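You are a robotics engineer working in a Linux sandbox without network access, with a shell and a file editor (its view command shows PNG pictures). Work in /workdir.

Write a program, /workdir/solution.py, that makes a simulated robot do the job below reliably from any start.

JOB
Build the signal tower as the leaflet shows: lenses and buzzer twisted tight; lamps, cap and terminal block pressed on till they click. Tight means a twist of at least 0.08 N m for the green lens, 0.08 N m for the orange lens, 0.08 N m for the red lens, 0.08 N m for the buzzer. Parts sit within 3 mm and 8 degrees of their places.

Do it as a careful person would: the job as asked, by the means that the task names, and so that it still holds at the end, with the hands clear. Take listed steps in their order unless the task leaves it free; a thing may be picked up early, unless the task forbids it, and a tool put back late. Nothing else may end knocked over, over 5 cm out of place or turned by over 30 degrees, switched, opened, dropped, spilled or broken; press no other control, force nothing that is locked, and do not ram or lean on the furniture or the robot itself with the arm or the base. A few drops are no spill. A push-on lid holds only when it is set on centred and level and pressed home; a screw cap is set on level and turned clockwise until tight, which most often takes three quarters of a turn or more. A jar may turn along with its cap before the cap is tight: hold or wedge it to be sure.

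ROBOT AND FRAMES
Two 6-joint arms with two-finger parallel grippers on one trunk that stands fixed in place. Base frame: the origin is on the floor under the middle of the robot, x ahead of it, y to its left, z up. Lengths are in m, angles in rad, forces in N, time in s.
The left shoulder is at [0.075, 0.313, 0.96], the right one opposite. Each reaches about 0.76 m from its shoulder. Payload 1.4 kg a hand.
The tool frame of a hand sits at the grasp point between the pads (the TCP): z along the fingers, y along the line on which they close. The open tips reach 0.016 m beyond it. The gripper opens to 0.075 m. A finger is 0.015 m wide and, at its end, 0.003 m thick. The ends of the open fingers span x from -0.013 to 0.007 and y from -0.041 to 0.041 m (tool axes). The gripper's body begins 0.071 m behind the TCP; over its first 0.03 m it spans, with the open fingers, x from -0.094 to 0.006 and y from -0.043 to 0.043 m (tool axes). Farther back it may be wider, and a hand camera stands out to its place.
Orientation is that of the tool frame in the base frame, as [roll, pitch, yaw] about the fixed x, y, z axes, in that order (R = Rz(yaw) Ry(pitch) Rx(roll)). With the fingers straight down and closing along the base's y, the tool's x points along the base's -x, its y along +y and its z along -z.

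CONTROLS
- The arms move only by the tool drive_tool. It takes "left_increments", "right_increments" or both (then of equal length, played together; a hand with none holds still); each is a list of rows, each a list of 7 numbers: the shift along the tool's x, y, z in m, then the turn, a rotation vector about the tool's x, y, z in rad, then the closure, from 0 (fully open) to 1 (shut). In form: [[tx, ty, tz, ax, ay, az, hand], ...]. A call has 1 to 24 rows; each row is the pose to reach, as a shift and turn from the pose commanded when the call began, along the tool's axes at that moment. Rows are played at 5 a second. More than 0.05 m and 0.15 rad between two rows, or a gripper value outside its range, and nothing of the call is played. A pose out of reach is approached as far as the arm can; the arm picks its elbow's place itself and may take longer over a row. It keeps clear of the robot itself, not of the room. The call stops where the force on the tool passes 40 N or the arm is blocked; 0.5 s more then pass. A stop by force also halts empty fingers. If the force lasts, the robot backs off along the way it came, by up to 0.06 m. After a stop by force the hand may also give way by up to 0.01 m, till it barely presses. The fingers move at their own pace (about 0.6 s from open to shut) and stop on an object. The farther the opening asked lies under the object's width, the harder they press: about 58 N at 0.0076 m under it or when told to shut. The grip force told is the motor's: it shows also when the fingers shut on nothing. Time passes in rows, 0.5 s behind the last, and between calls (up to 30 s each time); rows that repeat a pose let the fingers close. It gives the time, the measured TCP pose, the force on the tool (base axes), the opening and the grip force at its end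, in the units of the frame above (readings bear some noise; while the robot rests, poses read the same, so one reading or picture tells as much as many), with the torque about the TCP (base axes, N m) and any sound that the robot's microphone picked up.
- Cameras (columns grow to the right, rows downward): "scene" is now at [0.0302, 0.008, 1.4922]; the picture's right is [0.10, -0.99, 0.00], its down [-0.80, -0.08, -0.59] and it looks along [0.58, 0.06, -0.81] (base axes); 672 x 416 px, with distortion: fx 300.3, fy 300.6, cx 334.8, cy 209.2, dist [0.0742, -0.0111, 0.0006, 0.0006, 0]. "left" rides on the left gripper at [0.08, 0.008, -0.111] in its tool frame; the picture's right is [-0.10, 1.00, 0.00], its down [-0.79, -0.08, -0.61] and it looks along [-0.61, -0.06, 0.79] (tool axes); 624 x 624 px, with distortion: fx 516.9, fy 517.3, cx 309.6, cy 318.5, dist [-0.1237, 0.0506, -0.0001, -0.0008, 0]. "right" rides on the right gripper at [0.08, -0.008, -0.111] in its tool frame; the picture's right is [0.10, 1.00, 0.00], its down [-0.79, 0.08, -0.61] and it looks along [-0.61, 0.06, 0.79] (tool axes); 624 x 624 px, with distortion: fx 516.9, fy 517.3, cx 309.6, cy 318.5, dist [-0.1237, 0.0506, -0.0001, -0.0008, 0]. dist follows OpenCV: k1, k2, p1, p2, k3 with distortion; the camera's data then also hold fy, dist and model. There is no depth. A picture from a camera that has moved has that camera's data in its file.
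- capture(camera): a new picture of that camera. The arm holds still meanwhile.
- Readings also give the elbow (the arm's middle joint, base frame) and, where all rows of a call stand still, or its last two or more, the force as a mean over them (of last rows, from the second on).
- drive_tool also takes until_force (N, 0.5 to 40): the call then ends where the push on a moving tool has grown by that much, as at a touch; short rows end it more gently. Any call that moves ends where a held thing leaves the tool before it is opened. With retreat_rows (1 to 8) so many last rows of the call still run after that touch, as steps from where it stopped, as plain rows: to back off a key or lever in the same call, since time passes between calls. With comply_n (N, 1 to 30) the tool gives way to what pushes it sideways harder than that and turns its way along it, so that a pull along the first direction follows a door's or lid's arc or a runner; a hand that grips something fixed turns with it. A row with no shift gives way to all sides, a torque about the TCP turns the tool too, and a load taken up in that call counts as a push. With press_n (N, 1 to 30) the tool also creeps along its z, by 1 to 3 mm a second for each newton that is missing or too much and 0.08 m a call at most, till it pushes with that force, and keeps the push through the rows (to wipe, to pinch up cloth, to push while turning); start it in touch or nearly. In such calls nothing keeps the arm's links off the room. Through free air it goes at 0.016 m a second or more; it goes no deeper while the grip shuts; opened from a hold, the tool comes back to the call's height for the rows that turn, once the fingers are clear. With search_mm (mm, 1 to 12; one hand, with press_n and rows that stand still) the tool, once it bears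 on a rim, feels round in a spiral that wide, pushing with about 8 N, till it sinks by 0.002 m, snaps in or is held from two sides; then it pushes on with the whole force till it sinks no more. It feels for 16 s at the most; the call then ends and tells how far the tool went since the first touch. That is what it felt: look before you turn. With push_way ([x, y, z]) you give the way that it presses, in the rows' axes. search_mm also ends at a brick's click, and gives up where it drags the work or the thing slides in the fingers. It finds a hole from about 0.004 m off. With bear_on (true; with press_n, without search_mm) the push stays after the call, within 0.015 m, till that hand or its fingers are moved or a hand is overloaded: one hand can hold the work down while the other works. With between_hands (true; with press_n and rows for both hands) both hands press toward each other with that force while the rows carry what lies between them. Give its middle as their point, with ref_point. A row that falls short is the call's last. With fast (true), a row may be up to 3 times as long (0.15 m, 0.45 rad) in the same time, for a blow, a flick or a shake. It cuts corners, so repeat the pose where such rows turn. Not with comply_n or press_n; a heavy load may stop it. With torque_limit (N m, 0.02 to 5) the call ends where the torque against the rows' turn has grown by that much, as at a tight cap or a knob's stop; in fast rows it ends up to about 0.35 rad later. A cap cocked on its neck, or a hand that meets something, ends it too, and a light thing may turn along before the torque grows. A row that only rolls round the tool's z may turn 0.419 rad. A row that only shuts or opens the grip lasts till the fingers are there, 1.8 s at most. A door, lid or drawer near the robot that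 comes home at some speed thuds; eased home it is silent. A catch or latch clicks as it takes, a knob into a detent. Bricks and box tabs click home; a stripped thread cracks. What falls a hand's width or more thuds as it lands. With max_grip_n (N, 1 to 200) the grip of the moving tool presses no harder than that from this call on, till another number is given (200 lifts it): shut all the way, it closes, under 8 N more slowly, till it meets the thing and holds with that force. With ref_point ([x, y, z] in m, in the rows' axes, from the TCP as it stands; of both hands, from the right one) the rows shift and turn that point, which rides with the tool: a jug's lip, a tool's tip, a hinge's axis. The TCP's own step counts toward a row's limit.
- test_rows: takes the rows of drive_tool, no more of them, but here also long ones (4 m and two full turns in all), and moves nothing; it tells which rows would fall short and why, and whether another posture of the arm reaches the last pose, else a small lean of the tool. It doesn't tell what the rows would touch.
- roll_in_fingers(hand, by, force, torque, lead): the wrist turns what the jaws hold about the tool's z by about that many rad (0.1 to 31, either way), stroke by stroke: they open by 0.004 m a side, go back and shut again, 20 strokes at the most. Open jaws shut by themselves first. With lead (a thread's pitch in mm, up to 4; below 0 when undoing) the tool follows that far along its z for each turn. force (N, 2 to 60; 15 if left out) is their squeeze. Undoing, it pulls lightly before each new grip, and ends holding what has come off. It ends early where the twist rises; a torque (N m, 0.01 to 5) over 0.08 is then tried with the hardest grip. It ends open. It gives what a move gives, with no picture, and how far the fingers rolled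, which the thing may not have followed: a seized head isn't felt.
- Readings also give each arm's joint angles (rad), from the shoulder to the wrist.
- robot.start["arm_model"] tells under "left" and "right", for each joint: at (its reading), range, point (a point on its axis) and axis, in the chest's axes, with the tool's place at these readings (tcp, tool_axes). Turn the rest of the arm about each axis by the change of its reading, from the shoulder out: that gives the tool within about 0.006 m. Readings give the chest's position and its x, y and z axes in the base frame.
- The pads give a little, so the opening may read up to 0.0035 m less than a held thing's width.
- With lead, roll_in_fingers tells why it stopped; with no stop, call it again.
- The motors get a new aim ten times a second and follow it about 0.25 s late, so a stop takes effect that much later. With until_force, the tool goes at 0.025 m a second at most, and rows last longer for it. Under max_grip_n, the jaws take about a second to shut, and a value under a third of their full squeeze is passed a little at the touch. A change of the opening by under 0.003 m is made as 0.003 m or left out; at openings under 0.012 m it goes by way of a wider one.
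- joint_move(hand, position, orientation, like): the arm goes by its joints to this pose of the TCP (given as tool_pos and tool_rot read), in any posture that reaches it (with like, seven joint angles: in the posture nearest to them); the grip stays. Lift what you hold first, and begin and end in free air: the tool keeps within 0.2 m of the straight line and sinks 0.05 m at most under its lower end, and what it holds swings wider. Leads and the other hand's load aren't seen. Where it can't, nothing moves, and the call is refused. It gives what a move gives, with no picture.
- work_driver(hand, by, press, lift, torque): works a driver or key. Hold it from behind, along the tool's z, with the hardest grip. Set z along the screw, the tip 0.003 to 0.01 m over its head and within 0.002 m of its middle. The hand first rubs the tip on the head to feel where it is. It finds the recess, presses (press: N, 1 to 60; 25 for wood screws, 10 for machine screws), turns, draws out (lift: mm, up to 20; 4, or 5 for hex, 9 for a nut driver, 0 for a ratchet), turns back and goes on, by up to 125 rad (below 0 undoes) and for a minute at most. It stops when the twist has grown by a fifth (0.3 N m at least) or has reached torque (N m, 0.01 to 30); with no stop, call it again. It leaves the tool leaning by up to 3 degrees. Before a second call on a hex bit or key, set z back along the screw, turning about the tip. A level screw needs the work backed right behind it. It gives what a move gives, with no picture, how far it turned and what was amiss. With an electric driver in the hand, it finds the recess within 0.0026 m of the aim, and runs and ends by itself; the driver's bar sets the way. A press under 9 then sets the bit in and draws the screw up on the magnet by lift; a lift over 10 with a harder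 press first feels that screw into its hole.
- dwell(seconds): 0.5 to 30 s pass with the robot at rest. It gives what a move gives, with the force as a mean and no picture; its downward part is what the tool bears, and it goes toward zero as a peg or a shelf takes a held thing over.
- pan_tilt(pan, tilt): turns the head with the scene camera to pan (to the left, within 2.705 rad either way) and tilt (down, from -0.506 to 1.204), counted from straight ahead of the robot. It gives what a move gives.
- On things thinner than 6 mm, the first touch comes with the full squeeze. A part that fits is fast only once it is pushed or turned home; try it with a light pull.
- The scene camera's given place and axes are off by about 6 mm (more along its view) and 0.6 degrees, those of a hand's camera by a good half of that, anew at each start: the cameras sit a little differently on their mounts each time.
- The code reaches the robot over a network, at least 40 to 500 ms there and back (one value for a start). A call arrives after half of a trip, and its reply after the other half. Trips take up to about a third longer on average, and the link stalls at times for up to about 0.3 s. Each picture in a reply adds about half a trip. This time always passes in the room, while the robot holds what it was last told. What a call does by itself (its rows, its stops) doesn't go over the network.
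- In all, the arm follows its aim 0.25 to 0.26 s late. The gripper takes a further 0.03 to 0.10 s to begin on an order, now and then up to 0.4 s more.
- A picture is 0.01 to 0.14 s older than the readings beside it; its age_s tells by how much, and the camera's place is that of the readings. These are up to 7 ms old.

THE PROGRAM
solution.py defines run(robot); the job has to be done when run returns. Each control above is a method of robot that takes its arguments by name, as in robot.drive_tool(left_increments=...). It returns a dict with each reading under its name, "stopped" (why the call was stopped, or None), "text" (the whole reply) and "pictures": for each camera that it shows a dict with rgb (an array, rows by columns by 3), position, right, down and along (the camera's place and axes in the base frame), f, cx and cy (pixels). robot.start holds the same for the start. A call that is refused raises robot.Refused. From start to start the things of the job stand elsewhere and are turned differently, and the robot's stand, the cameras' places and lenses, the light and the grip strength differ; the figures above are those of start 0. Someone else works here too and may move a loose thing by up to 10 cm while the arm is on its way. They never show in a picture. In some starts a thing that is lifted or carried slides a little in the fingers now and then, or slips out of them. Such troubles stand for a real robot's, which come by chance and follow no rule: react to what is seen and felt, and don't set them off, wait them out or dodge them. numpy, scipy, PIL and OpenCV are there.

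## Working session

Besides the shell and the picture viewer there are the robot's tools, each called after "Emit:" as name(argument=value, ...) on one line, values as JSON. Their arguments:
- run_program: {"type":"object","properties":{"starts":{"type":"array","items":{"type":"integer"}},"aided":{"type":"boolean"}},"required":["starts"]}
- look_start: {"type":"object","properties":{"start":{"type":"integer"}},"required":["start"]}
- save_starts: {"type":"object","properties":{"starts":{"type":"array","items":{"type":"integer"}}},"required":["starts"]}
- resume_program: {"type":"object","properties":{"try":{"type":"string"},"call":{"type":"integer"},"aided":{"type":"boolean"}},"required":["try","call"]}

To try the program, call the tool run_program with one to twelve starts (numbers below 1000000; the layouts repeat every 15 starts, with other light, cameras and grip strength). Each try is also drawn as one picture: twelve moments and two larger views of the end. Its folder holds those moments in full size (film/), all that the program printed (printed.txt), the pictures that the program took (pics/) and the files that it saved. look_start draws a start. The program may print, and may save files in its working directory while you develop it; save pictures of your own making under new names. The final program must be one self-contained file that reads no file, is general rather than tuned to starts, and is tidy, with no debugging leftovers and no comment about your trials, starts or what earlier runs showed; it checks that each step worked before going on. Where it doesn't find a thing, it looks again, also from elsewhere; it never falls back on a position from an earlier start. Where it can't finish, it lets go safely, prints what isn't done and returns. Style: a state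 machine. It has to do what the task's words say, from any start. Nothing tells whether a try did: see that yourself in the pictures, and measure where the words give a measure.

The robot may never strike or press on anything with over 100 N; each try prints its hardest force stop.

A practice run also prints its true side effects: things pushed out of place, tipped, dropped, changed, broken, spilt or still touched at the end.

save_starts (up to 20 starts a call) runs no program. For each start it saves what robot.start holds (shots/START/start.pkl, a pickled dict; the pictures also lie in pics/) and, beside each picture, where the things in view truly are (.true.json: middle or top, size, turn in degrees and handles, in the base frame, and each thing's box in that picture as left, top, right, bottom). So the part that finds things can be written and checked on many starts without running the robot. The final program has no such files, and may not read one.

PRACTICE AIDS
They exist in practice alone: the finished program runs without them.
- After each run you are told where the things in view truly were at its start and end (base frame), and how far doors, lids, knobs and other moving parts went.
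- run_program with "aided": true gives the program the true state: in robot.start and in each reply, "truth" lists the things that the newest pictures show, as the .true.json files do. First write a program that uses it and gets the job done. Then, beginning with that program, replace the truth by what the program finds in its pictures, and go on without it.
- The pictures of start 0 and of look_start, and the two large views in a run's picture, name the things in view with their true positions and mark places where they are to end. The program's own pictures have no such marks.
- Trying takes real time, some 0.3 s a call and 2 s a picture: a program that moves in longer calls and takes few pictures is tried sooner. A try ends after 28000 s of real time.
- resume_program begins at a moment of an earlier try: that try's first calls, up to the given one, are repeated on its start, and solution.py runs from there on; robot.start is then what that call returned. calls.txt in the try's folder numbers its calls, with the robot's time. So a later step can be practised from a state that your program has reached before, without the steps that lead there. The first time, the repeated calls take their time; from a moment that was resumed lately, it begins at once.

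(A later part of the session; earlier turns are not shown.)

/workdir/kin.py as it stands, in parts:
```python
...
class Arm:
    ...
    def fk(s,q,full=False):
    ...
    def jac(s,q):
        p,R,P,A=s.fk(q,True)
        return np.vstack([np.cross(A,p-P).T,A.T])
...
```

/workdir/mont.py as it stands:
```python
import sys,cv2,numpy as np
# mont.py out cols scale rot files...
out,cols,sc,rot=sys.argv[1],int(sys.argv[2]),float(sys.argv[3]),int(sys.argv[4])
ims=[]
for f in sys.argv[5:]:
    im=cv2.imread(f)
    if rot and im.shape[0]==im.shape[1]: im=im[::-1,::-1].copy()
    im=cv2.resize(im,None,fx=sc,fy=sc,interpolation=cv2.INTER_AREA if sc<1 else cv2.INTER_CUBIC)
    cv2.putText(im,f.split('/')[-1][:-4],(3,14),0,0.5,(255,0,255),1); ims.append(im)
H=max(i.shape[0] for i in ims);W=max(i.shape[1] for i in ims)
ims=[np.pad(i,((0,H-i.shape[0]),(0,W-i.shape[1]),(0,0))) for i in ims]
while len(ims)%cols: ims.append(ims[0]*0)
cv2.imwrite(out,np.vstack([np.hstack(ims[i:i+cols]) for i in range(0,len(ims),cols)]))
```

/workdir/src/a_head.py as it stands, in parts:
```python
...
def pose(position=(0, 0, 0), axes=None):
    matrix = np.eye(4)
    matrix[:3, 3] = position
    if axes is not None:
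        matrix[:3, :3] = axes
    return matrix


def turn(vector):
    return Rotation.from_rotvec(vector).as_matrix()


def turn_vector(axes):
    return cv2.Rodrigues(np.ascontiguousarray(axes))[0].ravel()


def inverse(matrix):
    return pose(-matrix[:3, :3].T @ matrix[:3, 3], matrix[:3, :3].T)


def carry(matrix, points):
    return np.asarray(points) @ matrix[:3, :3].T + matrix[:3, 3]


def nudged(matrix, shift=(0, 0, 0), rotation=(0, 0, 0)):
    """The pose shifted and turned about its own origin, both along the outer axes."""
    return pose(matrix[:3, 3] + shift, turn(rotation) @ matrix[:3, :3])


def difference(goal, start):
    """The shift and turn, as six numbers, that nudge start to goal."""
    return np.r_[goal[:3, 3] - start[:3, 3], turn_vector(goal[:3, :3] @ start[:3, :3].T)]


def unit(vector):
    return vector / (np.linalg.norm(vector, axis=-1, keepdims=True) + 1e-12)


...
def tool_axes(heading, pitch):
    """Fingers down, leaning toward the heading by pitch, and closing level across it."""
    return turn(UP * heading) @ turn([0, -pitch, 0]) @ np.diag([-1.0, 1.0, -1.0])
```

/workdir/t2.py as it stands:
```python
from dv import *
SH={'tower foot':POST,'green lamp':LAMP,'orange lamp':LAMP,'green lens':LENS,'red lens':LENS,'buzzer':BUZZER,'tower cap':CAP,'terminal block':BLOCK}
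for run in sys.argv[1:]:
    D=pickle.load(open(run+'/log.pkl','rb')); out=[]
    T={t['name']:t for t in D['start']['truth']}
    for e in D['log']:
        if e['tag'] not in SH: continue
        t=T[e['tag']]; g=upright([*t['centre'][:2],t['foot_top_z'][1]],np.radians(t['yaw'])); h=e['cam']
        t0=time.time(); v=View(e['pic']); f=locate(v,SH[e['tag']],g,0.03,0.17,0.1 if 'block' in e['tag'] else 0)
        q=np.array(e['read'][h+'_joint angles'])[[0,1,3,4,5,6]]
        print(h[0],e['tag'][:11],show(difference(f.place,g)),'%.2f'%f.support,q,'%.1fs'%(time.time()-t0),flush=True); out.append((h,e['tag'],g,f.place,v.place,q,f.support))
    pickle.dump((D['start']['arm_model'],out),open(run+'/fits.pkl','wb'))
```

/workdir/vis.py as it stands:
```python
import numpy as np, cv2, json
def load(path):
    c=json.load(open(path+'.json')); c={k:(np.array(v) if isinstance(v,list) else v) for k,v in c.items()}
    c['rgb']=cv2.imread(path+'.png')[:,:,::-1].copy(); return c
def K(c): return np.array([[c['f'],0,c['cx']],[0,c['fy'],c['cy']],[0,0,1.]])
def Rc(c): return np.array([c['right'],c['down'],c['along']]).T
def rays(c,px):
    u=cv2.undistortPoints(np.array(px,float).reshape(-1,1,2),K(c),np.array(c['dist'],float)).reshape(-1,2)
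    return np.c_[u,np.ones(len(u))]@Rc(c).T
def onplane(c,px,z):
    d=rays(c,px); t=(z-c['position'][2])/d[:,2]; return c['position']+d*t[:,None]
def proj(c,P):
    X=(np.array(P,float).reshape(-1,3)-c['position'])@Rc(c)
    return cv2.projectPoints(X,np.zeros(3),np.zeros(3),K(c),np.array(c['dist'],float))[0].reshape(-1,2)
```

```bash
cd /workdir && timeout 300 python3 t2.py runs/006_start5 runs/006_start2 | cut -c1-150 | awk '{print}' | cut -c1-75 | paste - - | head -40
cat > t4.py <<'E'
from dv import *
import kin
from scipy.optimize import least_squares
for st in (2,5,13):
    am,out=pickle.load(open(f'runs/006_start{st}/fits.pkl','rb')); s=pickle.load(open(f'runs/006_start{st}/log.pkl','rb'))['start']
    for h in('left','right'):
        A=kin.Arm(s,h); O=[o for o in out if o[0]==h and o[6]>0.72]
        if len(O)<8: continue
        def FK(q): p,R=A.fk(q); return pose(p,R)
        def res(x,model):
            r=[]
            for _,tag,g,fp,cam,q,sup in O:
                J=A.jac(q); 
                lever=(J.T@np.r_[0,0,-1,0,0,0])   # torque per N at the TCP
                dq=x[:6]+lever*np.r_[0,x[12],x[13],x[14],x[15],0]*(model>1)
                T=FK(q); true=FK(q+dq)@pose(x[6:9],turn(x[9:12]))@inverse(T)@fp
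                d=difference(true,g); r.append(d[:5]/[.001,.001,.001,.007,.007])
            return np.r_[np.ravel(r),x[:6]/0.04,x[6:9]/0.003,x[9:12]/0.007,x[12:]/0.05]
        for model in(1,2):
            x=least_squares(res,np.zeros(16),args=(model,)).x; r=res(x,model)[:-16].reshape(-1,5)*[1,1,1,.4,.4]
            print(st,h,model,'off',np.degrees(x[:6]).round(1),'mount',(x[6:9]*1e3).round(1),np.degrees(x[9:12]).round(1),'sag',np.degrees(x[12:]).round(1),'rms',r.std(0))
        print(r.T.round(1))
E
python3 t4.py
```

```text
l tower foot [  6.8   2.7 -11.7] mm [-0.5  1.7  0. ] deg 0.93 [0.23 0.45 1.	l tower foot [  5.7   4.5 -11. ] mm [-0.1  1.6 -0. ] deg 0.94 [0.28 0.47 1.
l tower foot [  4.2   6.7 -10.2] mm [ 0.3  1.5 -0. ] deg 0.93 [0.33 0.53 1.	l tower foot [  6.2   5.9 -11.3] mm [-0.1  1.6 -0. ] deg 0.90 [0.29 0.48 1.
l tower foot [  6.9   3.3 -11.6] mm [-0.4  1.7 -0. ] deg 0.92 [ 0.23  0.46 	l tower foot [  6.4   0.5 -11.1] mm [-0.8  2.   0. ] deg 0.95 [ 0.17  0.47 
l tower foot [  5.2  -2.3 -10.4] mm [-0.9  2.4 -0. ] deg 0.95 [ 0.13  0.53 	l tower foot [  6.8   2.1 -11.6] mm [-0.5  1.7 -0. ] deg 0.93 [ 0.23  0.46 
l tower foot [  9.1   1.  -11.9] mm [-0.7  1.9 -0. ] deg 0.93 [ 0.23  0.35 	l tower foot [  5.8   2.2 -11.7] mm [-0.8  2.   0. ] deg 0.93 [0.23 0.4  1.
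l tower foot [  7.6   2.3 -11.8] mm [-0.4  1.9 -0. ] deg 0.90 [0.23 0.48 1.	l green lamp [  5.3   3.9 -11.4] mm [-2.1  3.1  0. ] deg 0.81 [-0.6   0.42 
l orange lamp [  6.4   2.1 -12.5] mm [-0.8  2.8  0. ] deg 0.78 [-0.2   0.22	l green lens [  6.6   2.3 -12.1] mm [-0.7  1.9  0. ] deg 0.88 [-0.14  0.72 
l red lens [  5.4   4.3 -10.8] mm [-0.8  1.9 -0. ] deg 0.90 [-0.44  0.9   1	r tower foot [-4.5 10.2 15.3] mm [ 3.2 -0.8 -0. ] deg 0.83 [0.84 1.25 0.59 
r tower foot [ 0.3 10.8 15.9] mm [ 2.8 -0.6 -0. ] deg 0.82 [ 0.79  1.36  0.	r tower foot [ 0.3 10.8 15.9] mm [ 2.8 -0.6 -0. ] deg 0.85 [ 0.79  1.36  0.
r tower foot [-5.1 10.8 15.7] mm [ 3.1 -0.9 -0. ] deg 0.82 [ 0.84  1.24  0.	r tower foot [-2.4 14.2 16.1] mm [ 2.9 -1.   0. ] deg 0.82 [0.89 1.38 0.33 
r tower foot [-2.4 14.1 16.4] mm [ 3. -1.  0.] deg 0.82 [0.9  1.38 0.33 0.6	r tower foot [-2.7 13.6 16.5] mm [ 3.1 -1.2 -0. ] deg 0.84 [0.91 1.37 0.35 
r tower foot [-3.1  8.5 15.2] mm [ 2.9 -0.6  0. ] deg 0.83 [ 0.81  1.23  0.	r tower foot [-2.2 11.1 11. ] mm [-9.8  4.9 -0. ] deg 0.44 [ 0.79  1.02  1.
r tower foot [-4.3 11.3 15.6] mm [ 2.9 -0.6 -0. ] deg 0.91 [ 0.8   1.24  0.	r tower foot [-4.5  9.8 15.7] mm [ 2.8 -0.5 -0. ] deg 0.89 [ 0.8   1.25  0.
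r buzzer [-0.7  5.8  9.8] mm [ 1.8 -1.2  0. ] deg 0.82 [ 0.55  1.04  0.99  	r tower cap [-1.1 -2.5  1.3] mm [-0.3 -1.5 -0. ] deg 0.27 [ 0.25  0.83  1.4
r terminal bl [-1.1  8.2  7.7] mm [ 1.8 -1.2 -0.4] deg 0.97 [ 0.5   0.44  2	l tower foot [-4.3 -6.9  7.3] mm [-3.7 -0.6  0. ] deg 0.91 [0.52 0.65 1.64 
l tower foot [ -3.6 -10.7   7.8] mm [-3.8 -1.5  0. ] deg 0.90 [0.57 0.67 1.	l tower foot [ -1.4 -12.1   7.2] mm [-3.8 -2.3 -0. ] deg 0.87 [0.61 0.74 1.
l tower foot [-2.3 -8.9  7.9] mm [-3.7 -1.5 -0. ] deg 0.88 [0.57 0.68 1.59 	l tower foot [-3.8 -6.8  7.7] mm [-3.4 -0.7  0. ] deg 0.87 [0.52 0.66 1.64 
l tower foot [-5.3 -4.2  7.3] mm [-3.1  0.2 -0. ] deg 0.90 [ 0.47  0.67  1.	l tower foot [-4.8 -0.8  6.3] mm [-2.2  0.7  0. ] deg 0.91 [ 0.43  0.73  1.
l tower foot [-4.5 -8.3  7.9] mm [-3.4 -0.6  0. ] deg 0.88 [0.52 0.66 1.64 	l tower foot [-6.1 -8.7  8.9] mm [-4.5  0.   0. ] deg 0.88 [ 0.52  0.54  1.
l tower foot [-4.9 -8.5  8.2] mm [-3.6 -0.4  0. ] deg 0.93 [0.52 0.61 1.6  	l tower foot [-4.7 -7.6  7.4] mm [-3.3 -0.5  0. ] deg 0.84 [0.52 0.68 1.66 
l green lamp [-0.8  0.5  5.5] mm [-1.7 -0.8  0. ] deg 0.75 [-0.26  0.1   2.	l orange lamp [-3.2 -6.2  5.7] mm [-2.4  0.1  0. ] deg 0.77 [ 0.28  0.1   2
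l green lens [-2.5 -3.2  5.9] mm [-2.5 -1.1 -0. ] deg 0.77 [ 0.19  0.6   1.	l red lens [-0.7 -0.4  6. ] mm [-1.5 -1.7 -0. ] deg 0.90 [-0.16  0.6   1.76
r tower foot [ 3.9 11.7  4.9] mm [ 0.8 -1.5 -0. ] deg 0.83 [0.66 0.82 1.33 	r tower foot [ 1.4 13.4  5.3] mm [ 1.7 -1.5 -0. ] deg 0.84 [ 0.61  0.85  1.
r tower foot [-1.2 13.7  5.5] mm [ 2.1 -1.3 -0. ] deg 0.80 [ 0.58  0.93  1.	r tower foot [ 0.2 14.7  5.6] mm [ 1.5 -1.6  0. ] deg 0.82 [ 0.61  0.86  1.
r tower foot [ 2.7 13.5  5.2] mm [ 0.9 -1.3  0. ] deg 0.81 [ 0.65  0.84  1.	r tower foot [ 3.8 10.9  4.6] mm [ 0.3 -0.9 -0. ] deg 0.84 [0.7  0.85 1.28 
r tower foot [4.4 8.1 3.8] mm [-0.1 -0.2  0. ] deg 0.84 [0.74 0.94 1.1  0.6	r tower foot [ 3.9 11.9  5. ] mm [ 0.8 -1.3 -0. ] deg 0.81 [0.66 0.83 1.33 
r tower foot [ 4.1 10.7  7.5] mm [ 0.2 -1.9  0. ] deg 0.88 [ 0.66  0.69  1.	r tower foot [ 3.1 12.2  5.3] mm [ 0.8 -1.5 -0. ] deg 0.91 [0.66 0.79 1.29 
r tower foot [ 2.9 12.9  4.9] mm [ 0.7 -1.3  0. ] deg 0.82 [0.66 0.84 1.35 	r buzzer [6.9 7.4 2.6] mm [-0.3 -0.8 -0. ] deg 0.74 [0.31 0.65 1.72 0.12 1.
r tower cap [8.5 2.4 2.4] mm [-1.2 -0.6  0. ] deg 0.86 [-0.03  0.76  1.6   	r terminal bl [8.8 5.5 0.5] mm [-1.6 -0.9  1.4] deg 0.99 [ 0.07  0.22  2.47
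2 left 1 off [-0.6  0.8 -0.5  1.3 -0.6 -4.9] mount [-4.  -1.   4.1] [-0.1  0.2  0.2] sag [0. 0. 0. 0.] rms [0.61 2.59 0.62 0.45 0.59]
2 left 2 off [-0.6 -0.5 -0.2  1.2 -0.6 -4.8] mount [-3.1 -1.1  6.1] [-0.1  0.3  0.2] sag [ 1.7 -0.2  1.9  0.1] rms [0.69 2.58 0.63 0.44 0.51]
[[-0.4 -0.7 -0.   0.8 -0.1 -1.6 -2.  -1.  -1.1 -1.2 -1.  -0.  -0.1 -0.3 -0.6]
 [-0.3 -1.4 -0.7  0.1 -0.7 -0.3  0.3 -2.  -1.4 -0.6 -1.8  6.  -1.8  3.2  6.3]
 [-0.4 -0.2 -0.4  0.1  0.   0.1 -0.   0.   1.2  0.6 -0.4  0.9  0.8 -1.2 -0.9]
 [-0.5 -0.3 -0.4 -0.3 -0.3 -0.6 -0.6 -0.3 -0.4 -0.4 -0.1  0.5  0.6  0.4  0.7]
 [-0.3 -0.1  0.2 -0.1 -0.3 -0.4 -0.5 -0.3 -0.  -0.1 -0.2  1.4  0.9  0.2  0.5]]
2 right 1 off [-0.3  1.  -0.3  0.4  1.3  2.3] mount [ 3.4 -2.  -6.9] [-0.   0.4  0.1] sag [0. 0. 0. 0.] rms [0.6  1.63 0.76 0.51 0.3 ]
2 right 2 off [-0.3 -1.1  0.   0.2  1.3  2.3] mount [ 4.4 -2.1 -3.4] [0.  0.6 0.1] sag [2.5 1.1 0.5 2.2] rms [0.72 1.56 0.48 0.47 0.24]
[[ 0.4 -0.5 -1.1 -1.4 -0.5 -0.3  0.4  0.6  0.1 -0.7 -0.3  0.1 -1.5  1. ]
 [-0.2  0.2 -0.4  1.7  1.8  1.2  0.6  0.1 -0.7  0.4  1.2 -2.1 -4.4 -1. ]
 [-0.1 -0.1 -0.1  0.3  0.4  0.2  0.2  0.1  0.6  0.2 -0.1 -0.7 -1.4  0.3]
 [ 0.2  0.6  0.4  0.4  0.3  0.1  0.   0.2  0.1  0.2  0.1 -0.3 -0.7 -1.3]
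 [-0.1  0.1  0.2 -0.  -0.   0.1  0.2  0.  -0.1 -0.1  0.1  0.5  0.7 -0. ]]
5 left 1 off [ 0.1 -1.2  2.  -2.6 -0.  -1. ] mount [  1.1  -3.3 -11.1] [ 0.1 -0.1  0.1] sag [0. 0. 0. 0.] rms [0.88 1.37 0.85 0.37 0.57]
5 left 2 off [ 0.1 -3.6  1.9 -2.2 -0.1 -1.1] mount [ 2.7 -3.4 -6.9] [0.1 0.2 0.1] sag [ 3.1  1.8 -1.6  1.9] rms [0.67 1.36 0.62 0.29 0.56]
[[ 0.1 -0.4 -0.1  0.2  0.2  0.1  0.6  0.   0.5 -0.4  0.5  1.5  0.5  1.   2.2]
 [ 1.1  0.5  0.4  1.7  1.7  1.3  0.8  0.5  0.2  0.7  0.6 -2.6 -2.2 -1.9 -1.2]
 [-0.1  0.4  0.9  0.2  0.1  0.3  0.9  0.1 -0.9 -0.8  0.1  0.4 -1.3 -0.7  0. ]
 [-0.3 -0.1  0.1 -0.1 -0.3 -0.5 -0.6 -0.3 -0.3 -0.6 -0.3 -0.4  0.3  0.1  0.4]
 [-0.3 -0.2 -0.1 -0.2 -0.3 -0.3 -0.1 -0.3 -0.2 -0.  -0.2  1.8  0.6  0.3  0.8]]
5 right 1 off [-0.6  2.1 -1.7  2.3  0.2 -1.8] mount [-3.1 -0.3 -0. ] [-0.1  0.  -0.1] sag [0. 0. 0. 0.] rms [1.36 1.4  0.73 0.3  0.1 ]
5 right 2 off [-0.6  0.5 -0.4  2.7  0.4 -1.6] mount [-1.4 -0.2  1.7] [-0.   0.1 -0. ] sag [ 2.4 -4.5  0.3 -0.3] rms [1.26 1.33 0.58 0.29 0.11]
[[-1.   2.3  2.3 -1.6  0.2  0.2 -0.   0.1 -1.6 -1.4  0.2  0.3]
 [-0.8  0.7  0.7 -0.1  0.9  0.7  0.3 -1.2  0.3  0.6 -3.5  2.1]
 [-0.2  0.1  0.   0.1  0.2  0.6  0.8 -0.3 -0.  -0.  -1.7  0.3]
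 [ 0.2  0.3  0.2  0.1 -0.4 -0.3 -0.3  0.2  0.3  0.2 -0.5 -0.2]
 [-0.1  0.1  0.1 -0.1 -0.  -0.  -0.1  0.1  0.   0.2  0.3  0.1]]
13 left 1 off [ 0.3 -0.1  1.1 -1.6  0.1 -1.1] mount [-7.8 -0.7 -0.4] [ 0.  -0.5  0. ] sag [0. 0. 0. 0.] rms [0.81 0.77 0.91 0.39 0.59]
13 left 2 off [ 0.3 -4.1  2.2 -1.7  0.2 -1.1] mount [-4.8 -0.8  6.4] [0.  0.1 0. ] sag [ 4.7  0.3 -2.  -0.1] rms [0.55 0.67 0.63 0.32 0.31]
[[-0.2 -0.8 -0.2  0.6  0.4  0.3  1.1 -0.4 -0.6 -0.4  0.1  0.6 -0.4  0.8  0.5]
 [ 0.4 -0.4 -0.3  1.3  0.8  1.   0.3 -0.4 -0.2  0.   0.3 -0.3 -0.4 -1.4 -0.6]
 [-0.1  0.2  0.9  0.5  0.4 -0.4  0.1  0.6  0.  -0.2 -0.2  0.3  0.7 -1.7 -0.9]
 [-0.3 -0.   0.  -0.1 -0.  -0.4 -0.3 -0.1 -0.4 -0.5 -0.2  0.4  0.3  0.4  0.6]
 [-0.1 -0.1 -0.1 -0.3  0.   0.   0.1 -0.2 -0.1  0.1 -0.1  1.   0.5  0.1  0.3]]
13 right 1 off [-2.5  3.3 -3.7  6.7 -1.7  0.6] mount [-1.9  4.7 -3.4] [ 0.   0.8 -0. ] sag [0. 0. 0. 0.] rms [1.23 3.52 1.25 0.37 0.27]
13 right 2 off [-2.5  4.1 -4.   6.1 -1.6  0.7] mount [-2.   4.7 -3.4] [ 0.   0.6 -0. ] sag [-1.2 -0.1  7.7  1.2] rms [1.05 3.47 0.83 0.38 0.26]
[[  0.3  -0.9  -2.   -2.   -0.5  -0.3  -0.4   0.8  -0.5  -0.2  -0.5  -2.1   1.7]
 [  0.7   0.4  -0.3   2.7   2.6   1.1  -0.4   0.    0.7   0.7   1.1 -11.7  -1. ]
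 [ -0.2  -0.4  -0.2   0.    0.2  -0.4  -0.4   0.4   1.9   0.4  -0.6  -1.7   1. ]
 [  0.2   0.2   0.2   0.3   0.1   0.4   0.7   0.2  -0.1   0.3   0.1  -0.6  -0.8]
 [ -0.   -0.2  -0.7  -0.3  -0.1   0.2   0.2  -0.1   0.1  -0.1  -0.    0.2   0.3]]
```

```bash
cd /workdir && cat > t4.py <<'E'
from dv import *
import kin
from scipy.optimize import least_squares
QM=np.array([0.3,0.7,1.5,0.2,1.57,0])
for st in (2,5,13):
    am,out=pickle.load(open(f'runs/006_start{st}/fits.pkl','rb')); s=pickle.load(open(f'runs/006_start{st}/log.pkl','rb'))['start']
    for h in('left','right'):
        A=kin.Arm(s,h); O=[o for o in out if o[0]==h and o[6]>0.72]
        if len(O)<8 or (st,h)==(5,'right'): continue
        def FK(q): p,R=A.fk(q); return pose(p,R)
        prev=[O[0][5]]+[o[5] for o in O]
        def res(x,model):
            r=[]
            for (_,tag,g,fp,cam,q,sup),qp in zip(O,prev):
                J=A.jac(q); 
                lever=(J.T@np.r_[0,0,-1,0,0,0])   # torque per N at the TCP
                dq=x[:6]+lever*np.r_[0,x[12],x[13],x[14],x[15],0]*(model>2)+x[16:22]*(q-QM)+(model>1)*x[22:28]*np.clip((q-qp)/0.01,-1,1)*[1,0,0,0,1,1]
                T=FK(q); true=FK(q+dq)@pose(x[6:9],turn(x[9:12]))@inverse(T)@fp
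                d=difference(true,g); r.append(d[:5]/([.0005,.0005,.0005,.007,.007] if 'lamp' not in tag else [.001,.001,.001,.03,.03])*[.5,.5,.5,.4,.4])
            return np.r_[np.ravel(r)/.45,x[:6]/0.04,x[6:9]/0.002,x[9:12]/0.005,x[12:16]/0.05,x[16:22]/0.03,x[22:]/0.003]
        for model in(1,2,3):
            x=least_squares(res,np.zeros(28),args=(model,)).x; r=res(x,model)[:-28].reshape(-1,5)*.45
            print(st,h[0],model,'off',np.degrees(x[:6]).round(1),'mnt',(x[6:9]*1e3).round(1),np.degrees(x[9:12]).round(1),'sag',np.degrees(x[12:16]).round(1),'gain%',(x[16:22]*100).round(1),'bl',np.degrees(x[[22,26,27]]),'rms',r.std(0))
E
python3 t4.py
```

```text
2 l 1 off [-0.   1.4 -1.5  1.7 -0.2 -4.7] mnt [-2.4  1.   1.9] [0.  0.2 0.1] sag [-0. -0.  0.  0.] gain% [-2.4 -0.4  0.2 -0.2  0.9  0.1] bl [0. 0. 0.] rms [0.48 0.63 0.53 0.34 0.3 ]
2 l 2 off [-0.1  1.5 -1.6  1.7 -0.2 -4.7] mnt [-2.1  1.   1.4] [-0.   0.3  0.1] sag [ 0. -0. -0.  0.] gain% [-2.1 -0.5  0.2 -0.1  0.3 -0.2] bl [-0.1   0.03  0.08] rms [0.35 0.44 0.52 0.34 0.29]
2 l 3 off [-0.1  0.6 -1.1  1.7 -0.2 -4.7] mnt [-2.1  0.9  1.7] [-0.   0.3  0.1] sag [ 1.7 -1.2 -0.1 -0.1] gain% [-2.1 -1.1  0.2 -0.2  0.2 -0.3] bl [-0.1   0.03  0.08] rms [0.34 0.43 0.5  0.34 0.29]
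2 r 1 off [ 0.1  0.7 -0.4  1.2  1.5  2.6] mnt [ 2.4 -3.6 -4.9] [-0.1 -0.1  0.1] sag [ 0.  0. -0.  0.] gain% [-1.4  0.8 -0.2 -0.5 -1.2  2.7] bl [0. 0. 0.] rms [0.65 0.68 0.68 0.47 0.28]
2 r 2 off [-0.   0.8 -0.4  1.2  1.3  2.3] mnt [ 2.6 -3.3 -5.2] [-0.1 -0.1  0.1] sag [-0.  0. -0.  0.] gain% [-1.2  0.7 -0.2 -0.5 -1.9  2.7] bl [-0.08  0.07 -0.01] rms [0.56 0.39 0.67 0.47 0.3 ]
2 r 3 off [-0.  -1.7 -0.3  0.7  1.3  2.3] mnt [ 3.  -3.2 -2.1] [-0.1  0.1  0.1] sag [3.4 1.9 1.9 0.5] gain% [-1.2  0.3  0.7  1.1 -3.2  1.7] bl [-0.08  0.06 -0.01] rms [0.51 0.44 0.46 0.46 0.28]
5 l 1 off [ 0.3 -2.7  3.4 -2.1  0.1 -1.1] mnt [ 0.4 -3.6 -4.1] [ 0.1 -0.   0.1] sag [-0.  0.  0. -0.] gain% [ 1.   0.5 -1.9 -2.5 -2.4  0.2] bl [0. 0. 0.] rms [0.28 0.57 0.35 0.19 0.34]
5 l 2 off [ 0.3 -2.6  3.3 -2.1  0.1 -1.1] mnt [ 0.7 -3.6 -4.3] [ 0.1 -0.   0.1] sag [ 0.  0. -0. -0.] gain% [ 1.1  0.5 -1.8 -2.4 -2.6  0.2] bl [-0.1  -0.05 -0.05] rms [0.27 0.24 0.35 0.19 0.33]
5 l 3 off [ 0.3 -1.2  2.8 -2.   0.1 -1. ] mnt [ 0.9 -3.6 -4.2] [ 0.1 -0.1  0.1] sag [-2.8  1.   0.4  0.3] gain% [ 1.1  1.8 -1.8 -2.6 -2.5  0.3] bl [-0.1  -0.05 -0.05] rms [0.24 0.23 0.31 0.19 0.33]
13 l 1 off [ 0.2 -1.   1.1 -1.2 -0.2 -1.6] mnt [-4.  -1.8  4.1] [ 0.  -0.   0.1] sag [ 0.  0. -0. -0.] gain% [ 0.4  2.4  0.4 -0.1  2.4  0.5] bl [0. 0. 0.] rms [0.49 0.54 0.56 0.4  0.18]
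13 l 2 off [ 0.1 -0.9  1.  -1.2 -0.2 -1.6] mnt [-3.7 -1.9  3.7] [0.  0.  0.1] sag [-0.  0. -0.  0.] gain% [0.6 2.3 0.5 0.  1.9 0.2] bl [-0.09  0.02  0.06] rms [0.38 0.4  0.55 0.38 0.17]
13 l 3 off [ 0.1 -2.1  1.2 -1.3 -0.2 -1.6] mnt [-3.7 -1.9  4.5] [0.  0.1 0.1] sag [ 1.8  0.4 -1.1 -0.2] gain% [ 0.6  1.8  0.6  0.3  1.3 -0.1] bl [-0.09  0.01  0.06] rms [0.36 0.4  0.52 0.36 0.16]
13 r 1 off [-1.5  4.1 -5.2  7.8 -1.   0.9] mnt [-0.5  2.9 -4.7] [-0.3  0.4 -0. ] sag [ 0. -0.  0. -0.] gain% [-4.5 -1.1 -0.2 -3.2 -2.7 -2.7] bl [0. 0. 0.] rms [1.11 1.47 0.6  0.46 0.38]
13 r 2 off [-1.8  4.3 -5.4  7.9 -1.4  0.6] mnt [-0.4  3.8 -5.3] [-0.3  0.4 -0.1] sag [-0. -0. -0. -0.] gain% [-3.7 -1.2 -0.1 -3.1 -3.4 -3.2] bl [-0.24 -0.29 -0.15] rms [1.04 0.78 0.55 0.47 0.45]
13 r 3 off [-1.8  4.1 -5.6  6.7 -1.4  0.6] mnt [-0.3  3.9 -4.6] [-0.2  0.4 -0.1] sag [-0.2  1.2  8.7  0.3] gain% [-3.7 -0.5  0.8 -0.7 -3.7 -3.5] bl [-0.24 -0.3  -0.15] rms [0.95 0.78 0.54 0.46 0.35]
```

```bash
cd /workdir && cat > t5.py <<'E'
from dv import *
log=pickle.load(open('runs/005_start0/log.pkl','rb'))['log']
log2=pickle.load(open('runs/006_start2/log.pkl','rb'))['log']
print([(i,e['cam'][0],e['tag'][:6]) for i,e in enumerate(log2)])
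ims=[]
for e in [log[6],log[12],log[1],log2[14]]:
    im=e['pic']['rgb'][::-1,::-1,::-1]; im=(255*(im/255.)**0.55).astype('u1')[40:460]
    ims.append(cv2.resize(im,None,fx=1.4,fy=1.4,interpolation=cv2.INTER_CUBIC))
cv2.imwrite('tmp/a.png',np.vstack([np.hstack(ims[:2]),np.hstack(ims[2:])]))
E
python3 t5.py
```

```text
[(0, 'l', 'park'), (1, 'r', 'park'), (2, 's', 'scene'), (3, 'l', 'tower '), (4, 'l', 'tower '), (5, 'l', 'tower '), (6, 'l', 'tower '), (7, 'l', 'tower '), (8, 'l', 'tower '), (9, 'l', 'tower '), (10, 'l', 'tower '), (11, 'l', 'tower '), (12, 'l', 'tower '), (13, 'l', 'tower '), (14, 'l', 'shut'), (15, 'l', 'press'), (16, 'l', 'press'), (17, 'l', 'press'), (18, 'l', 'press'), (19, 'l', 'green '), (20, 'l', 'orange'), (21, 'l', 'green '), (22, 'l', 'red le'), (23, 'r', 'tower '), (24, 'r', 'tower '), (25, 'r', 'tower '), (26, 'r', 'tower '), (27, 'r', 'tower '), (28, 'r', 'tower '), (29, 'r', 'tower '), (30, 'r', 'tower '), (31, 'r', 'tower '), (32, 'r', 'tower '), (33, 'r', 'tower '), (34, 'r', 'buzzer'), (35, 'r', 'tower '), (36, 'r', 'termin')]
```

View /workdir/tmp/a.png

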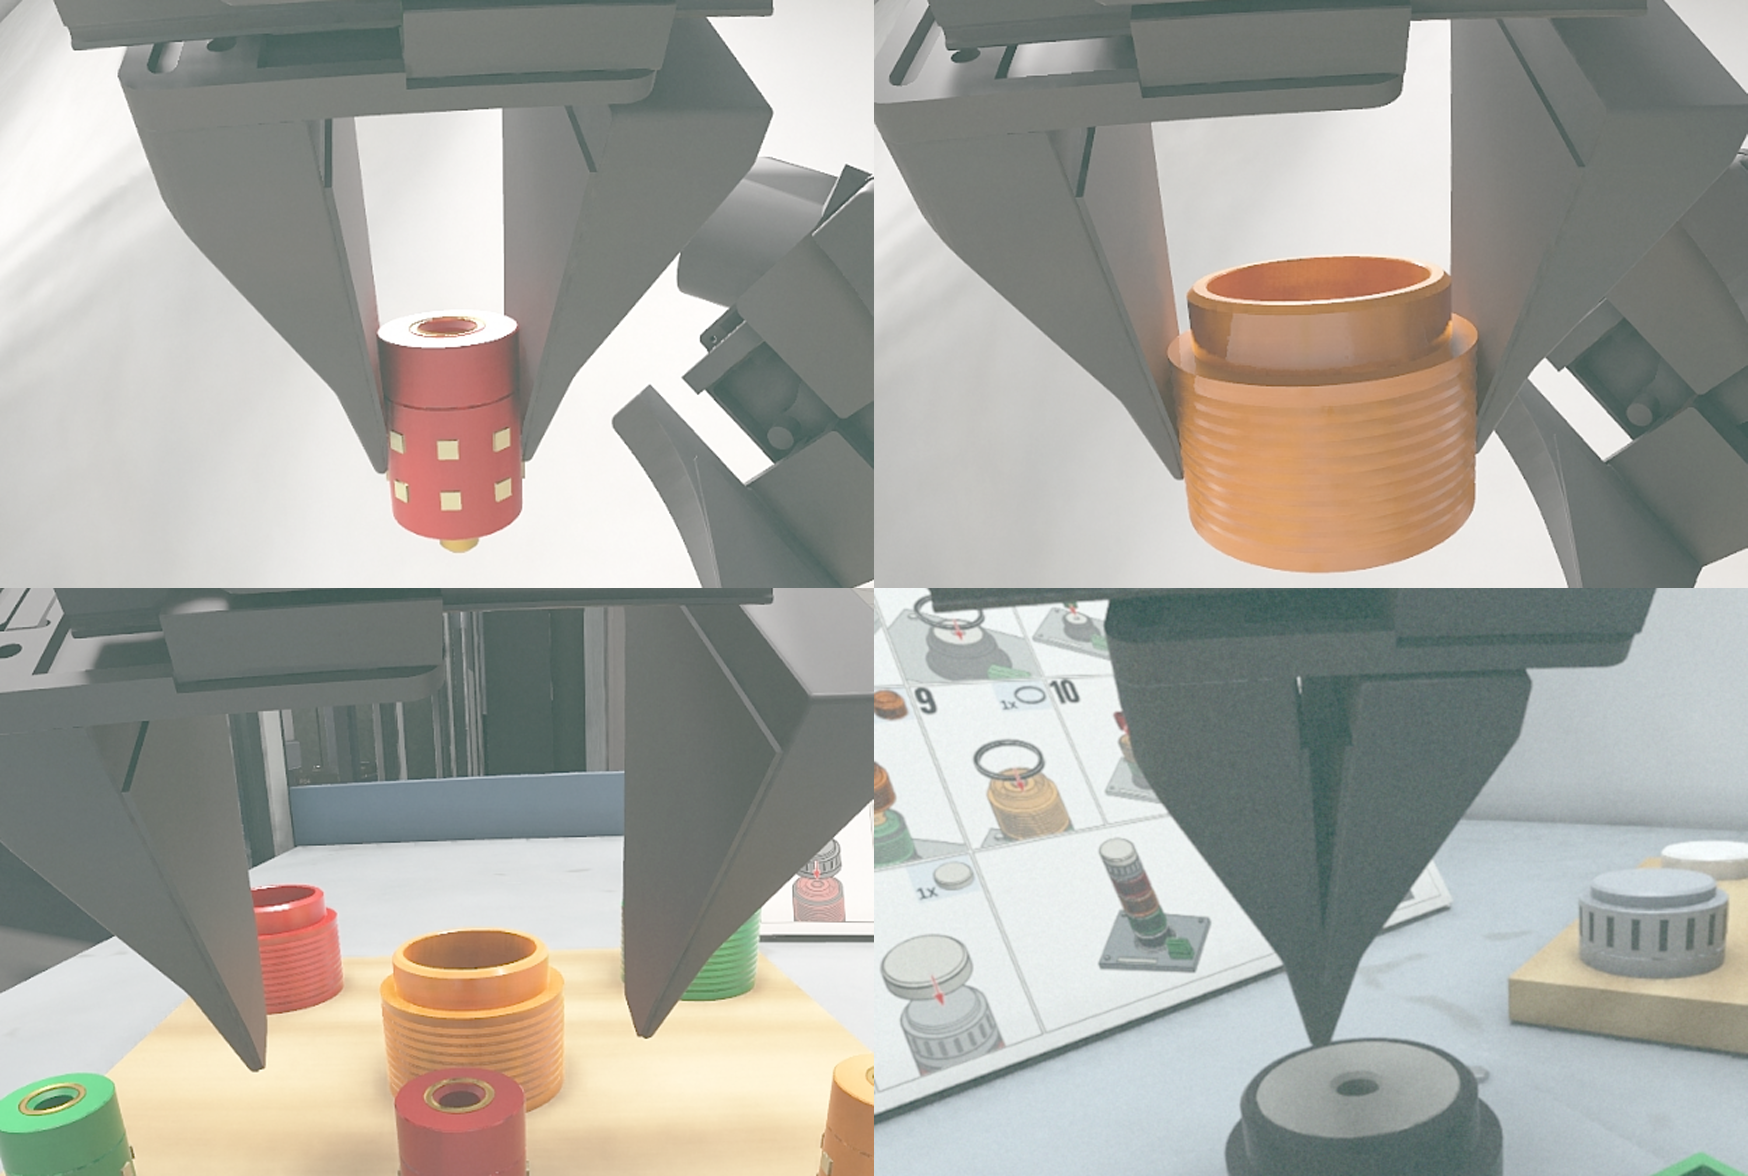

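```bash
cd /workdir && python3 mont.py tmp/a.png 4 0.62 0 $(for i in $(seq 0 14); do ls shots/$i/pics/*scene.png; done) && python3 -c "
import pickle,numpy as np,json
np.set_printoptions(precision=2,suppress=True)
for i in range(15):
    s=pickle.load(open(f'shots/{i}/start.pkl','rb')); print(i,np.array(s['left_tool_pos']),np.array(s['right_tool_pos']),np.array(s['left_tool_rot']),s['head pan, tilt'],s['pictures']['scene']['f'],np.array(s['chest position']))
"
```

```text
0 [0.23 0.5  1.  ] [ 0.29 -0.43  0.96] [ 3.13  0.   -3.14] [0.105, 0.942] 300.3 [-0.   -0.    0.96]
1 [0.33 0.22 1.01] [ 0.28 -0.44  0.97] [-3.14  0.    3.14] [0.094, 1.033] 292.0 [-0.   -0.    0.96]
2 [0.26 0.47 0.97] [ 0.31 -0.12  0.97] [ 3.13 -0.   -3.14] [0.091, 1.031] 278.6 [-0.   -0.    0.96]
3 [0.3  0.15 1.02] [ 0.35 -0.19  0.97] [3.14 0.   3.14] [-0.065, 1.005] 327.5 [ 0.   -0.    0.96]
4 [0.22 0.5  0.97] [ 0.32 -0.09  0.97] [ 3.13  0.   -3.14] [0.215, 1.052] 248.2 [-0.   -0.    0.96]
5 [0.31 0.25 1.01] [ 0.31 -0.38  0.96] [ 3.14 -0.   -3.14] [0.096, 0.965] 256.2 [-0.   -0.    0.96]
6 [0.32 0.1  0.97] [ 0.26 -0.46  1.01] [-3.14 -0.    3.14] [-0.059, 0.881] 242.4 [0.   0.   0.96]
7 [0.25 0.47 1.01] [ 0.31 -0.13  1.  ] [ 3.13  0.   -3.14] [-0.161, 0.888] 291.2 [-0.    0.    0.96]
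8 [0.28 0.18 1.03] [ 0.31 -0.11  0.97] [-3.14 -0.   -3.14] [0.099, 1.045] 323.0 [-0.   -0.    0.96]
9 [0.31 0.12 0.97] [ 0.3  -0.14  0.97] [-3.14  0.    3.14] [0.147, 1.121] 240.8 [-0.    0.    0.96]
10 [0.3  0.33 0.97] [ 0.27 -0.    0.96] [ 3.14 -0.    3.14] [0.417, 1.066] 284.0 [-0.   -0.    0.96]
11 [0.35 0.18 0.97] [ 0.26 -0.08  0.99] [-3.14 -0.01  3.14] [0.082, 0.991] 292.2 [-0.    0.    0.96]
12 [0.24 0.49 1.02] [ 0.27 -0.04  0.97] [ 3.13 -0.   -3.14] [0.129, 0.984] 293.4 [-0.   -0.    0.96]
13 [0.26 0.47 1.02] [ 0.26 -0.46  0.96] [ 3.13  0.   -3.14] [-0.194, 1.004] 241.6 [0.   0.   0.96]
14 [0.2  0.52 0.97] [ 0.3  -0.39  0.96] [ 3.13 -0.   -3.14] [0.223, 1.016] 327.5 [0.   0.   0.96]
```

View /workdir/tmp/a.png

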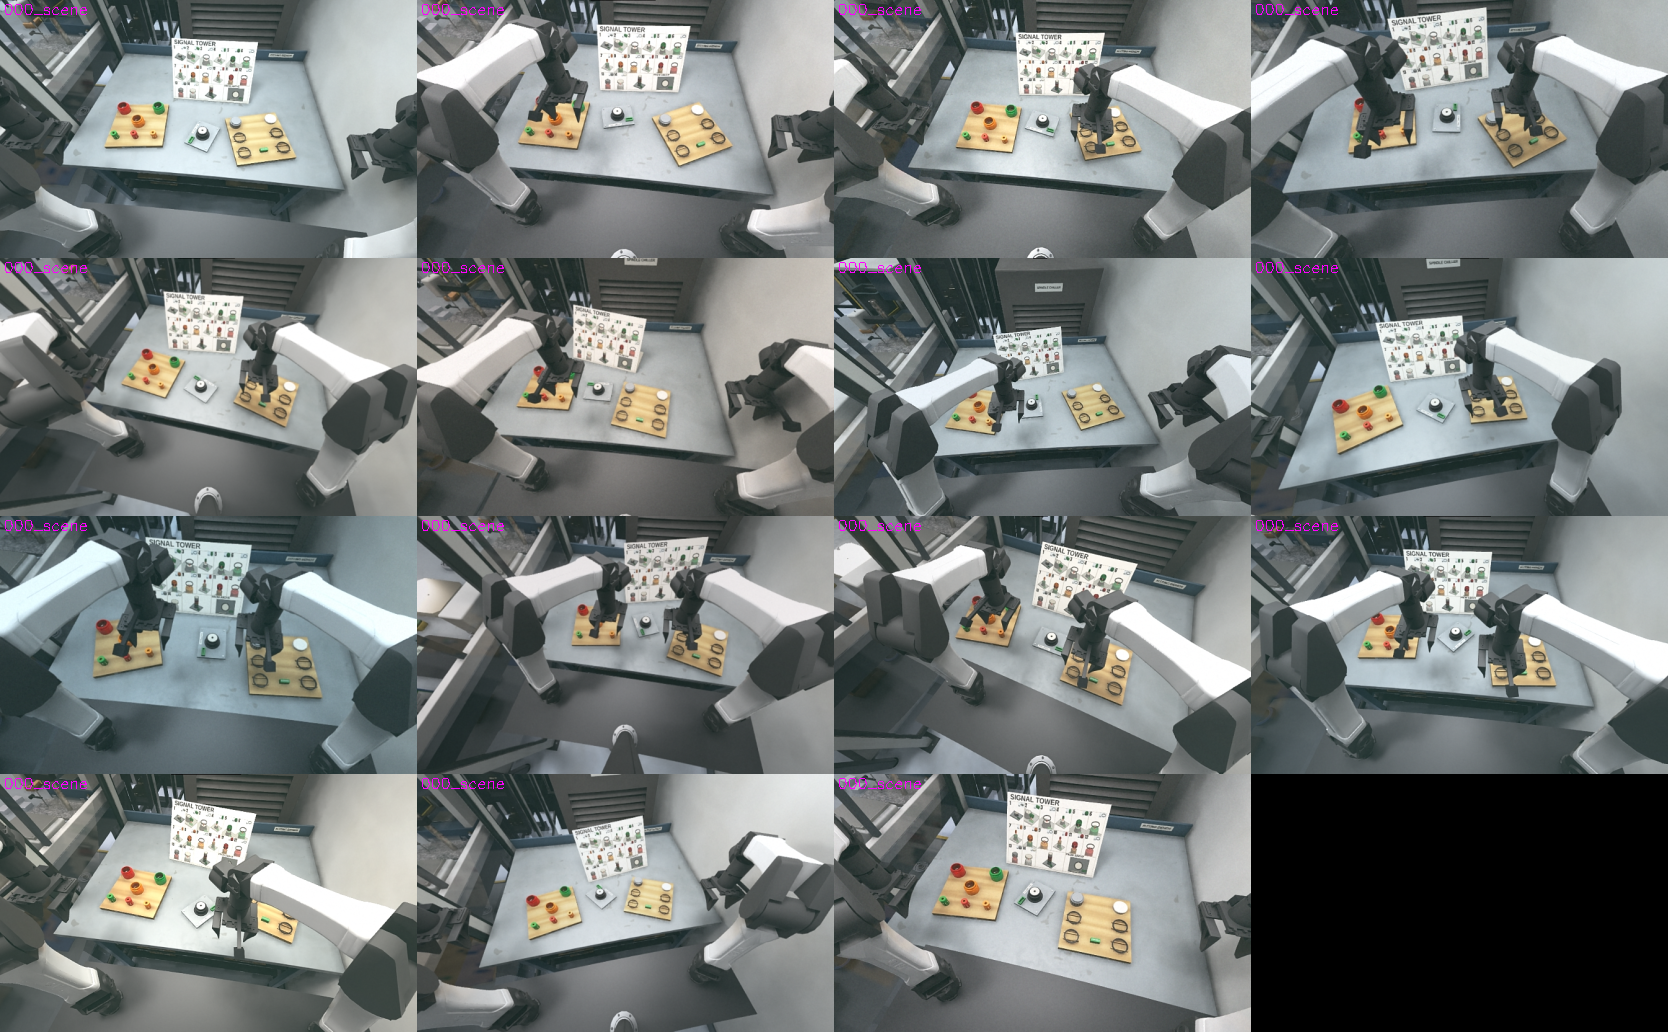

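```bash
cd /workdir && python3 - <<'E'
h=open('src/a_head.py').read()
h=h.replace('''    return Rotation.from_rotvec(vector).as_matrix()''','''    vector = np.asarray(vector, float)
    return cv2.Rodrigues(vector)[0] if vector.ndim == 1 else Rotation.from_rotvec(vector).as_matrix()''')
open('src/a_head.py','w').write(h)
E
cat > src/d_chain.py <<'E'

# ---------------------------------------------------------------- the arms

class Chain:
    """The six joints of one arm, as the robot's own model gives them."""
    MIDDLE = np.array([0.0, 0.7, 1.5, 0.2, 1.57, 0.0])

    def __init__(self, start, side):
        model = start["arm_model"][side]
        chest = pose(start["chest position"], np.transpose(start["chest axes"]))
        joints = [i for i, (low, high) in enumerate(model["range"]) if high > low]
        self.rest = np.array(model["at"])[joints]
        self.low, self.high = np.array(model["range"])[joints].T
        self.points = carry(chest, np.array(model["point"])[joints])
        self.axes = unit(np.array(model["axis"])[joints] @ chest[:3, :3].T)
        self.tool = chest @ pose(model["tcp"], Rotation.from_matrix(np.transpose(model["tool_axes"])).as_matrix())

    def frames(self, angles):
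        """The tool's pose, and how fast each joint shifts and turns it."""
        moved, points, axes = np.eye(4), [], []
        for point, axis, angle in zip(self.points, self.axes, angles - self.rest):
            points.append(carry(moved, point))
            axes.append(moved[:3, :3] @ axis)
            swing = turn(axis * angle)
            moved = moved @ pose(point - swing @ point, swing)
        tool = moved @ self.tool
        return tool, np.hstack([np.cross(axes, tool[:3, 3] - points), axes]).T

    def place(self, angles):
        return self.frames(angles)[0]

    def solve(self, goal, near=None):
        """The joint angles for a pose, or None where it is out of reach."""
        angles = self.MIDDLE if near is None else near
        for _ in range(25):
            tool, rates = self.frames(angles)
            miss = difference(goal, tool)
            if np.abs(miss).max() < 1e-6:
                return angles
            step = rates.T @ np.linalg.solve(rates @ rates.T + 1e-6 * np.eye(6), miss)
            angles = np.clip(angles + step * min(1.0, 0.5 / np.abs(step).max()), self.low, self.high)
        return None

    def bearing(self, point):
        """The heading from the arm's base to a point."""
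        return float(np.arctan2(*(point[:2] - self.points[0, :2])[::-1]))
E
cat > mk.py <<'E'
import sys,glob
# mk.py file... : solution.py = src + given dev files
open('solution.py','w').write('\n'.join(open(f).read() for f in sorted(glob.glob('src/*.py'))+sys.argv[1:]))
E
cat > exp.py <<'E'
import pickle
def run(robot):
    T={t['name']:t for t in robot.start['truth']}; f=np.array(T['tower foot']['centre']); LOG=[]
    for h,sg in(('left',1),('right',-1)):
        C=Chain(robot.start,h); a=sg*0.3
        p=C.points[0]+0.27*np.array([np.cos(a),np.sin(a),0])*[1,sg>0,1]; p[2]=1.08
        robot.joint_move(hand=h,position=p.tolist(),orientation=Rotation.from_matrix(tool_axes(C.bearing(p),0.45)).as_euler('xyz').tolist())
    for h in('left',):
        C=Chain(robot.start,h); G=pose([f[0],f[1],0.88],tool_axes(C.bearing(f),0.65))
        robot.joint_move(hand=h,position=G[:3,3].tolist(),orientation=Rotation.from_matrix(G[:3,:3]).as_euler('xyz').tolist())
        aim=[G]
        def go(qs,tag,hold=1,pic=False):
            P=[C.place(q) for q in qs]; P+=P[-1:]*hold; rows=[]
            for p in P:
                d=inverse(aim[0])@p; rows.append([*d[:3,3],*turn_vector(d[:3,:3]),0.0])
            r=robot.drive_tool(**{h+'_increments':np.array(rows).tolist()}); aim[0]=P[-1]
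            m=pose(r[h+'_tool_pos'],Rotation.from_euler('xyz',r[h+'_tool_rot']).as_matrix())
            LOG.append(dict(tag=tag,qc=qs[-1],qm=C.solve(m,qs[-1]),t=r['time'],qj=r[h+'_joint angles'],F=r[h+'_wrist_force'],T=r[h+'_ft_torque'],pic=robot.capture(camera=h)['pictures'][h] if pic else None))
        qa=C.solve(G); q0=C.solve(nudged(G,[0,0,-0.055]))
        go([qa+(q0-qa)*k/4 for k in(1,2,3,4)],'down')
        for i in range(3): go([q0],'wait',hold=4)
        for k in[1,2,3,4,5,6,7,8,7,6,5,4,3,2,1,0,-1,-2,-1,0]: go([q0+k*0.003*np.array([1,-1,1,1,1,1])],'step')
        s=np.sign(q0-qa); s[[0,4,5]]=1
        rng=np.random.default_rng(0)
        for i in range(8):
            q=q0+rng.normal(size=6)*0.002; D=s*[0.015,0.03,0.03,0.03,0.02,0.02]
            go([q-D,q-D,q-D*2/3,q-D/3,q],'same',pic=True)
        for k in[1,2,1,0,-1,-2,-3,-4,-3,-2,-1,0,1]: go([q0+k*0.002*np.array([1,0,0,0,0,0])],'j1',pic=True)
    pickle.dump((LOG,T),open('fr.pkl','wb'))
E
python3 mk.py exp.py
```

```text
(no output)
```

Emit:
run_program(starts=[13], aided=true)

```text
start 13: the program ran to its end; ended at 88 s after 69 calls; force stops 0; side effects: none; picture: runs/007_start13/film.png
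truly, at the start (base frame, m): tower foot middle [0.57, 0.03, 0.765], turned 36.0 degrees; joint ring middle [0.464, -0.145, 0.769], turned -113.0 degrees; joint ring middle [0.394, -0.306, 0.769], turned -113.0 degrees; joint ring middle [0.538, -0.177, 0.769], turned -113.0 degrees; joint ring middle [0.468, -0.338, 0.769], turned -113.0 degrees; green lamp middle [0.421, 0.371, 0.774], turned -79.0 degrees; green lens middle [0.617, 0.231, 0.781], turned -79.0 degrees; orange lamp middle [0.455, 0.199, 0.774], turned -79.0 degrees; orange lens middle [0.517, 0.3, 0.781], turned -79.0 degrees; red lamp middle [0.438, 0.285, 0.774], turned -79.0 degrees; red lens middle [0.583, 0.403, 0.781], turned -79.0 degrees; buzzer middle [0.615, -0.21, 0.776], turned -113.0 degrees; tower cap middle [0.545, -0.372, 0.767], turned -113.0 degrees; terminal block middle [0.429, -0.225, 0.765], turned -113.0 degrees; tower fittings board middle [0.502, -0.257, 0.753], turned -113.0 degrees; tower parts board middle [0.517, 0.3, 0.75], turned -79.0 degrees
truly, at the end (base frame, m): tower foot middle [0.57, 0.03, 0.765], turned 36.0 degrees; joint ring middle [0.464, -0.145, 0.769], turned -113.0 degrees; joint ring middle [0.394, -0.306, 0.769], turned -113.0 degrees; joint ring middle [0.538, -0.177, 0.769], turned -113.0 degrees; joint ring middle [0.468, -0.338, 0.769], turned -113.0 degrees; green lens middle [0.617, 0.231, 0.781], turned -79.0 degrees; orange lamp middle [0.455, 0.199, 0.774], turned -79.0 degrees; orange lens middle [0.517, 0.3, 0.781], turned -79.0 degrees; red lamp middle [0.438, 0.285, 0.774], turned -79.0 degrees; buzzer middle [0.615, -0.21, 0.776], turned -113.0 degrees; tower cap middle [0.545, -0.372, 0.767], turned -113.0 degrees; terminal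 block middle [0.429, -0.225, 0.765], turned -113.0 degrees; signal tower leaflet middle [0.826, -0.093, 0.873], turned -80.0 degrees; tower parts board middle [0.517, 0.3, 0.75], turned -79.0 degrees; tower fittings board middle [0.502, -0.257, 0.753], turned -113.0 degrees
```

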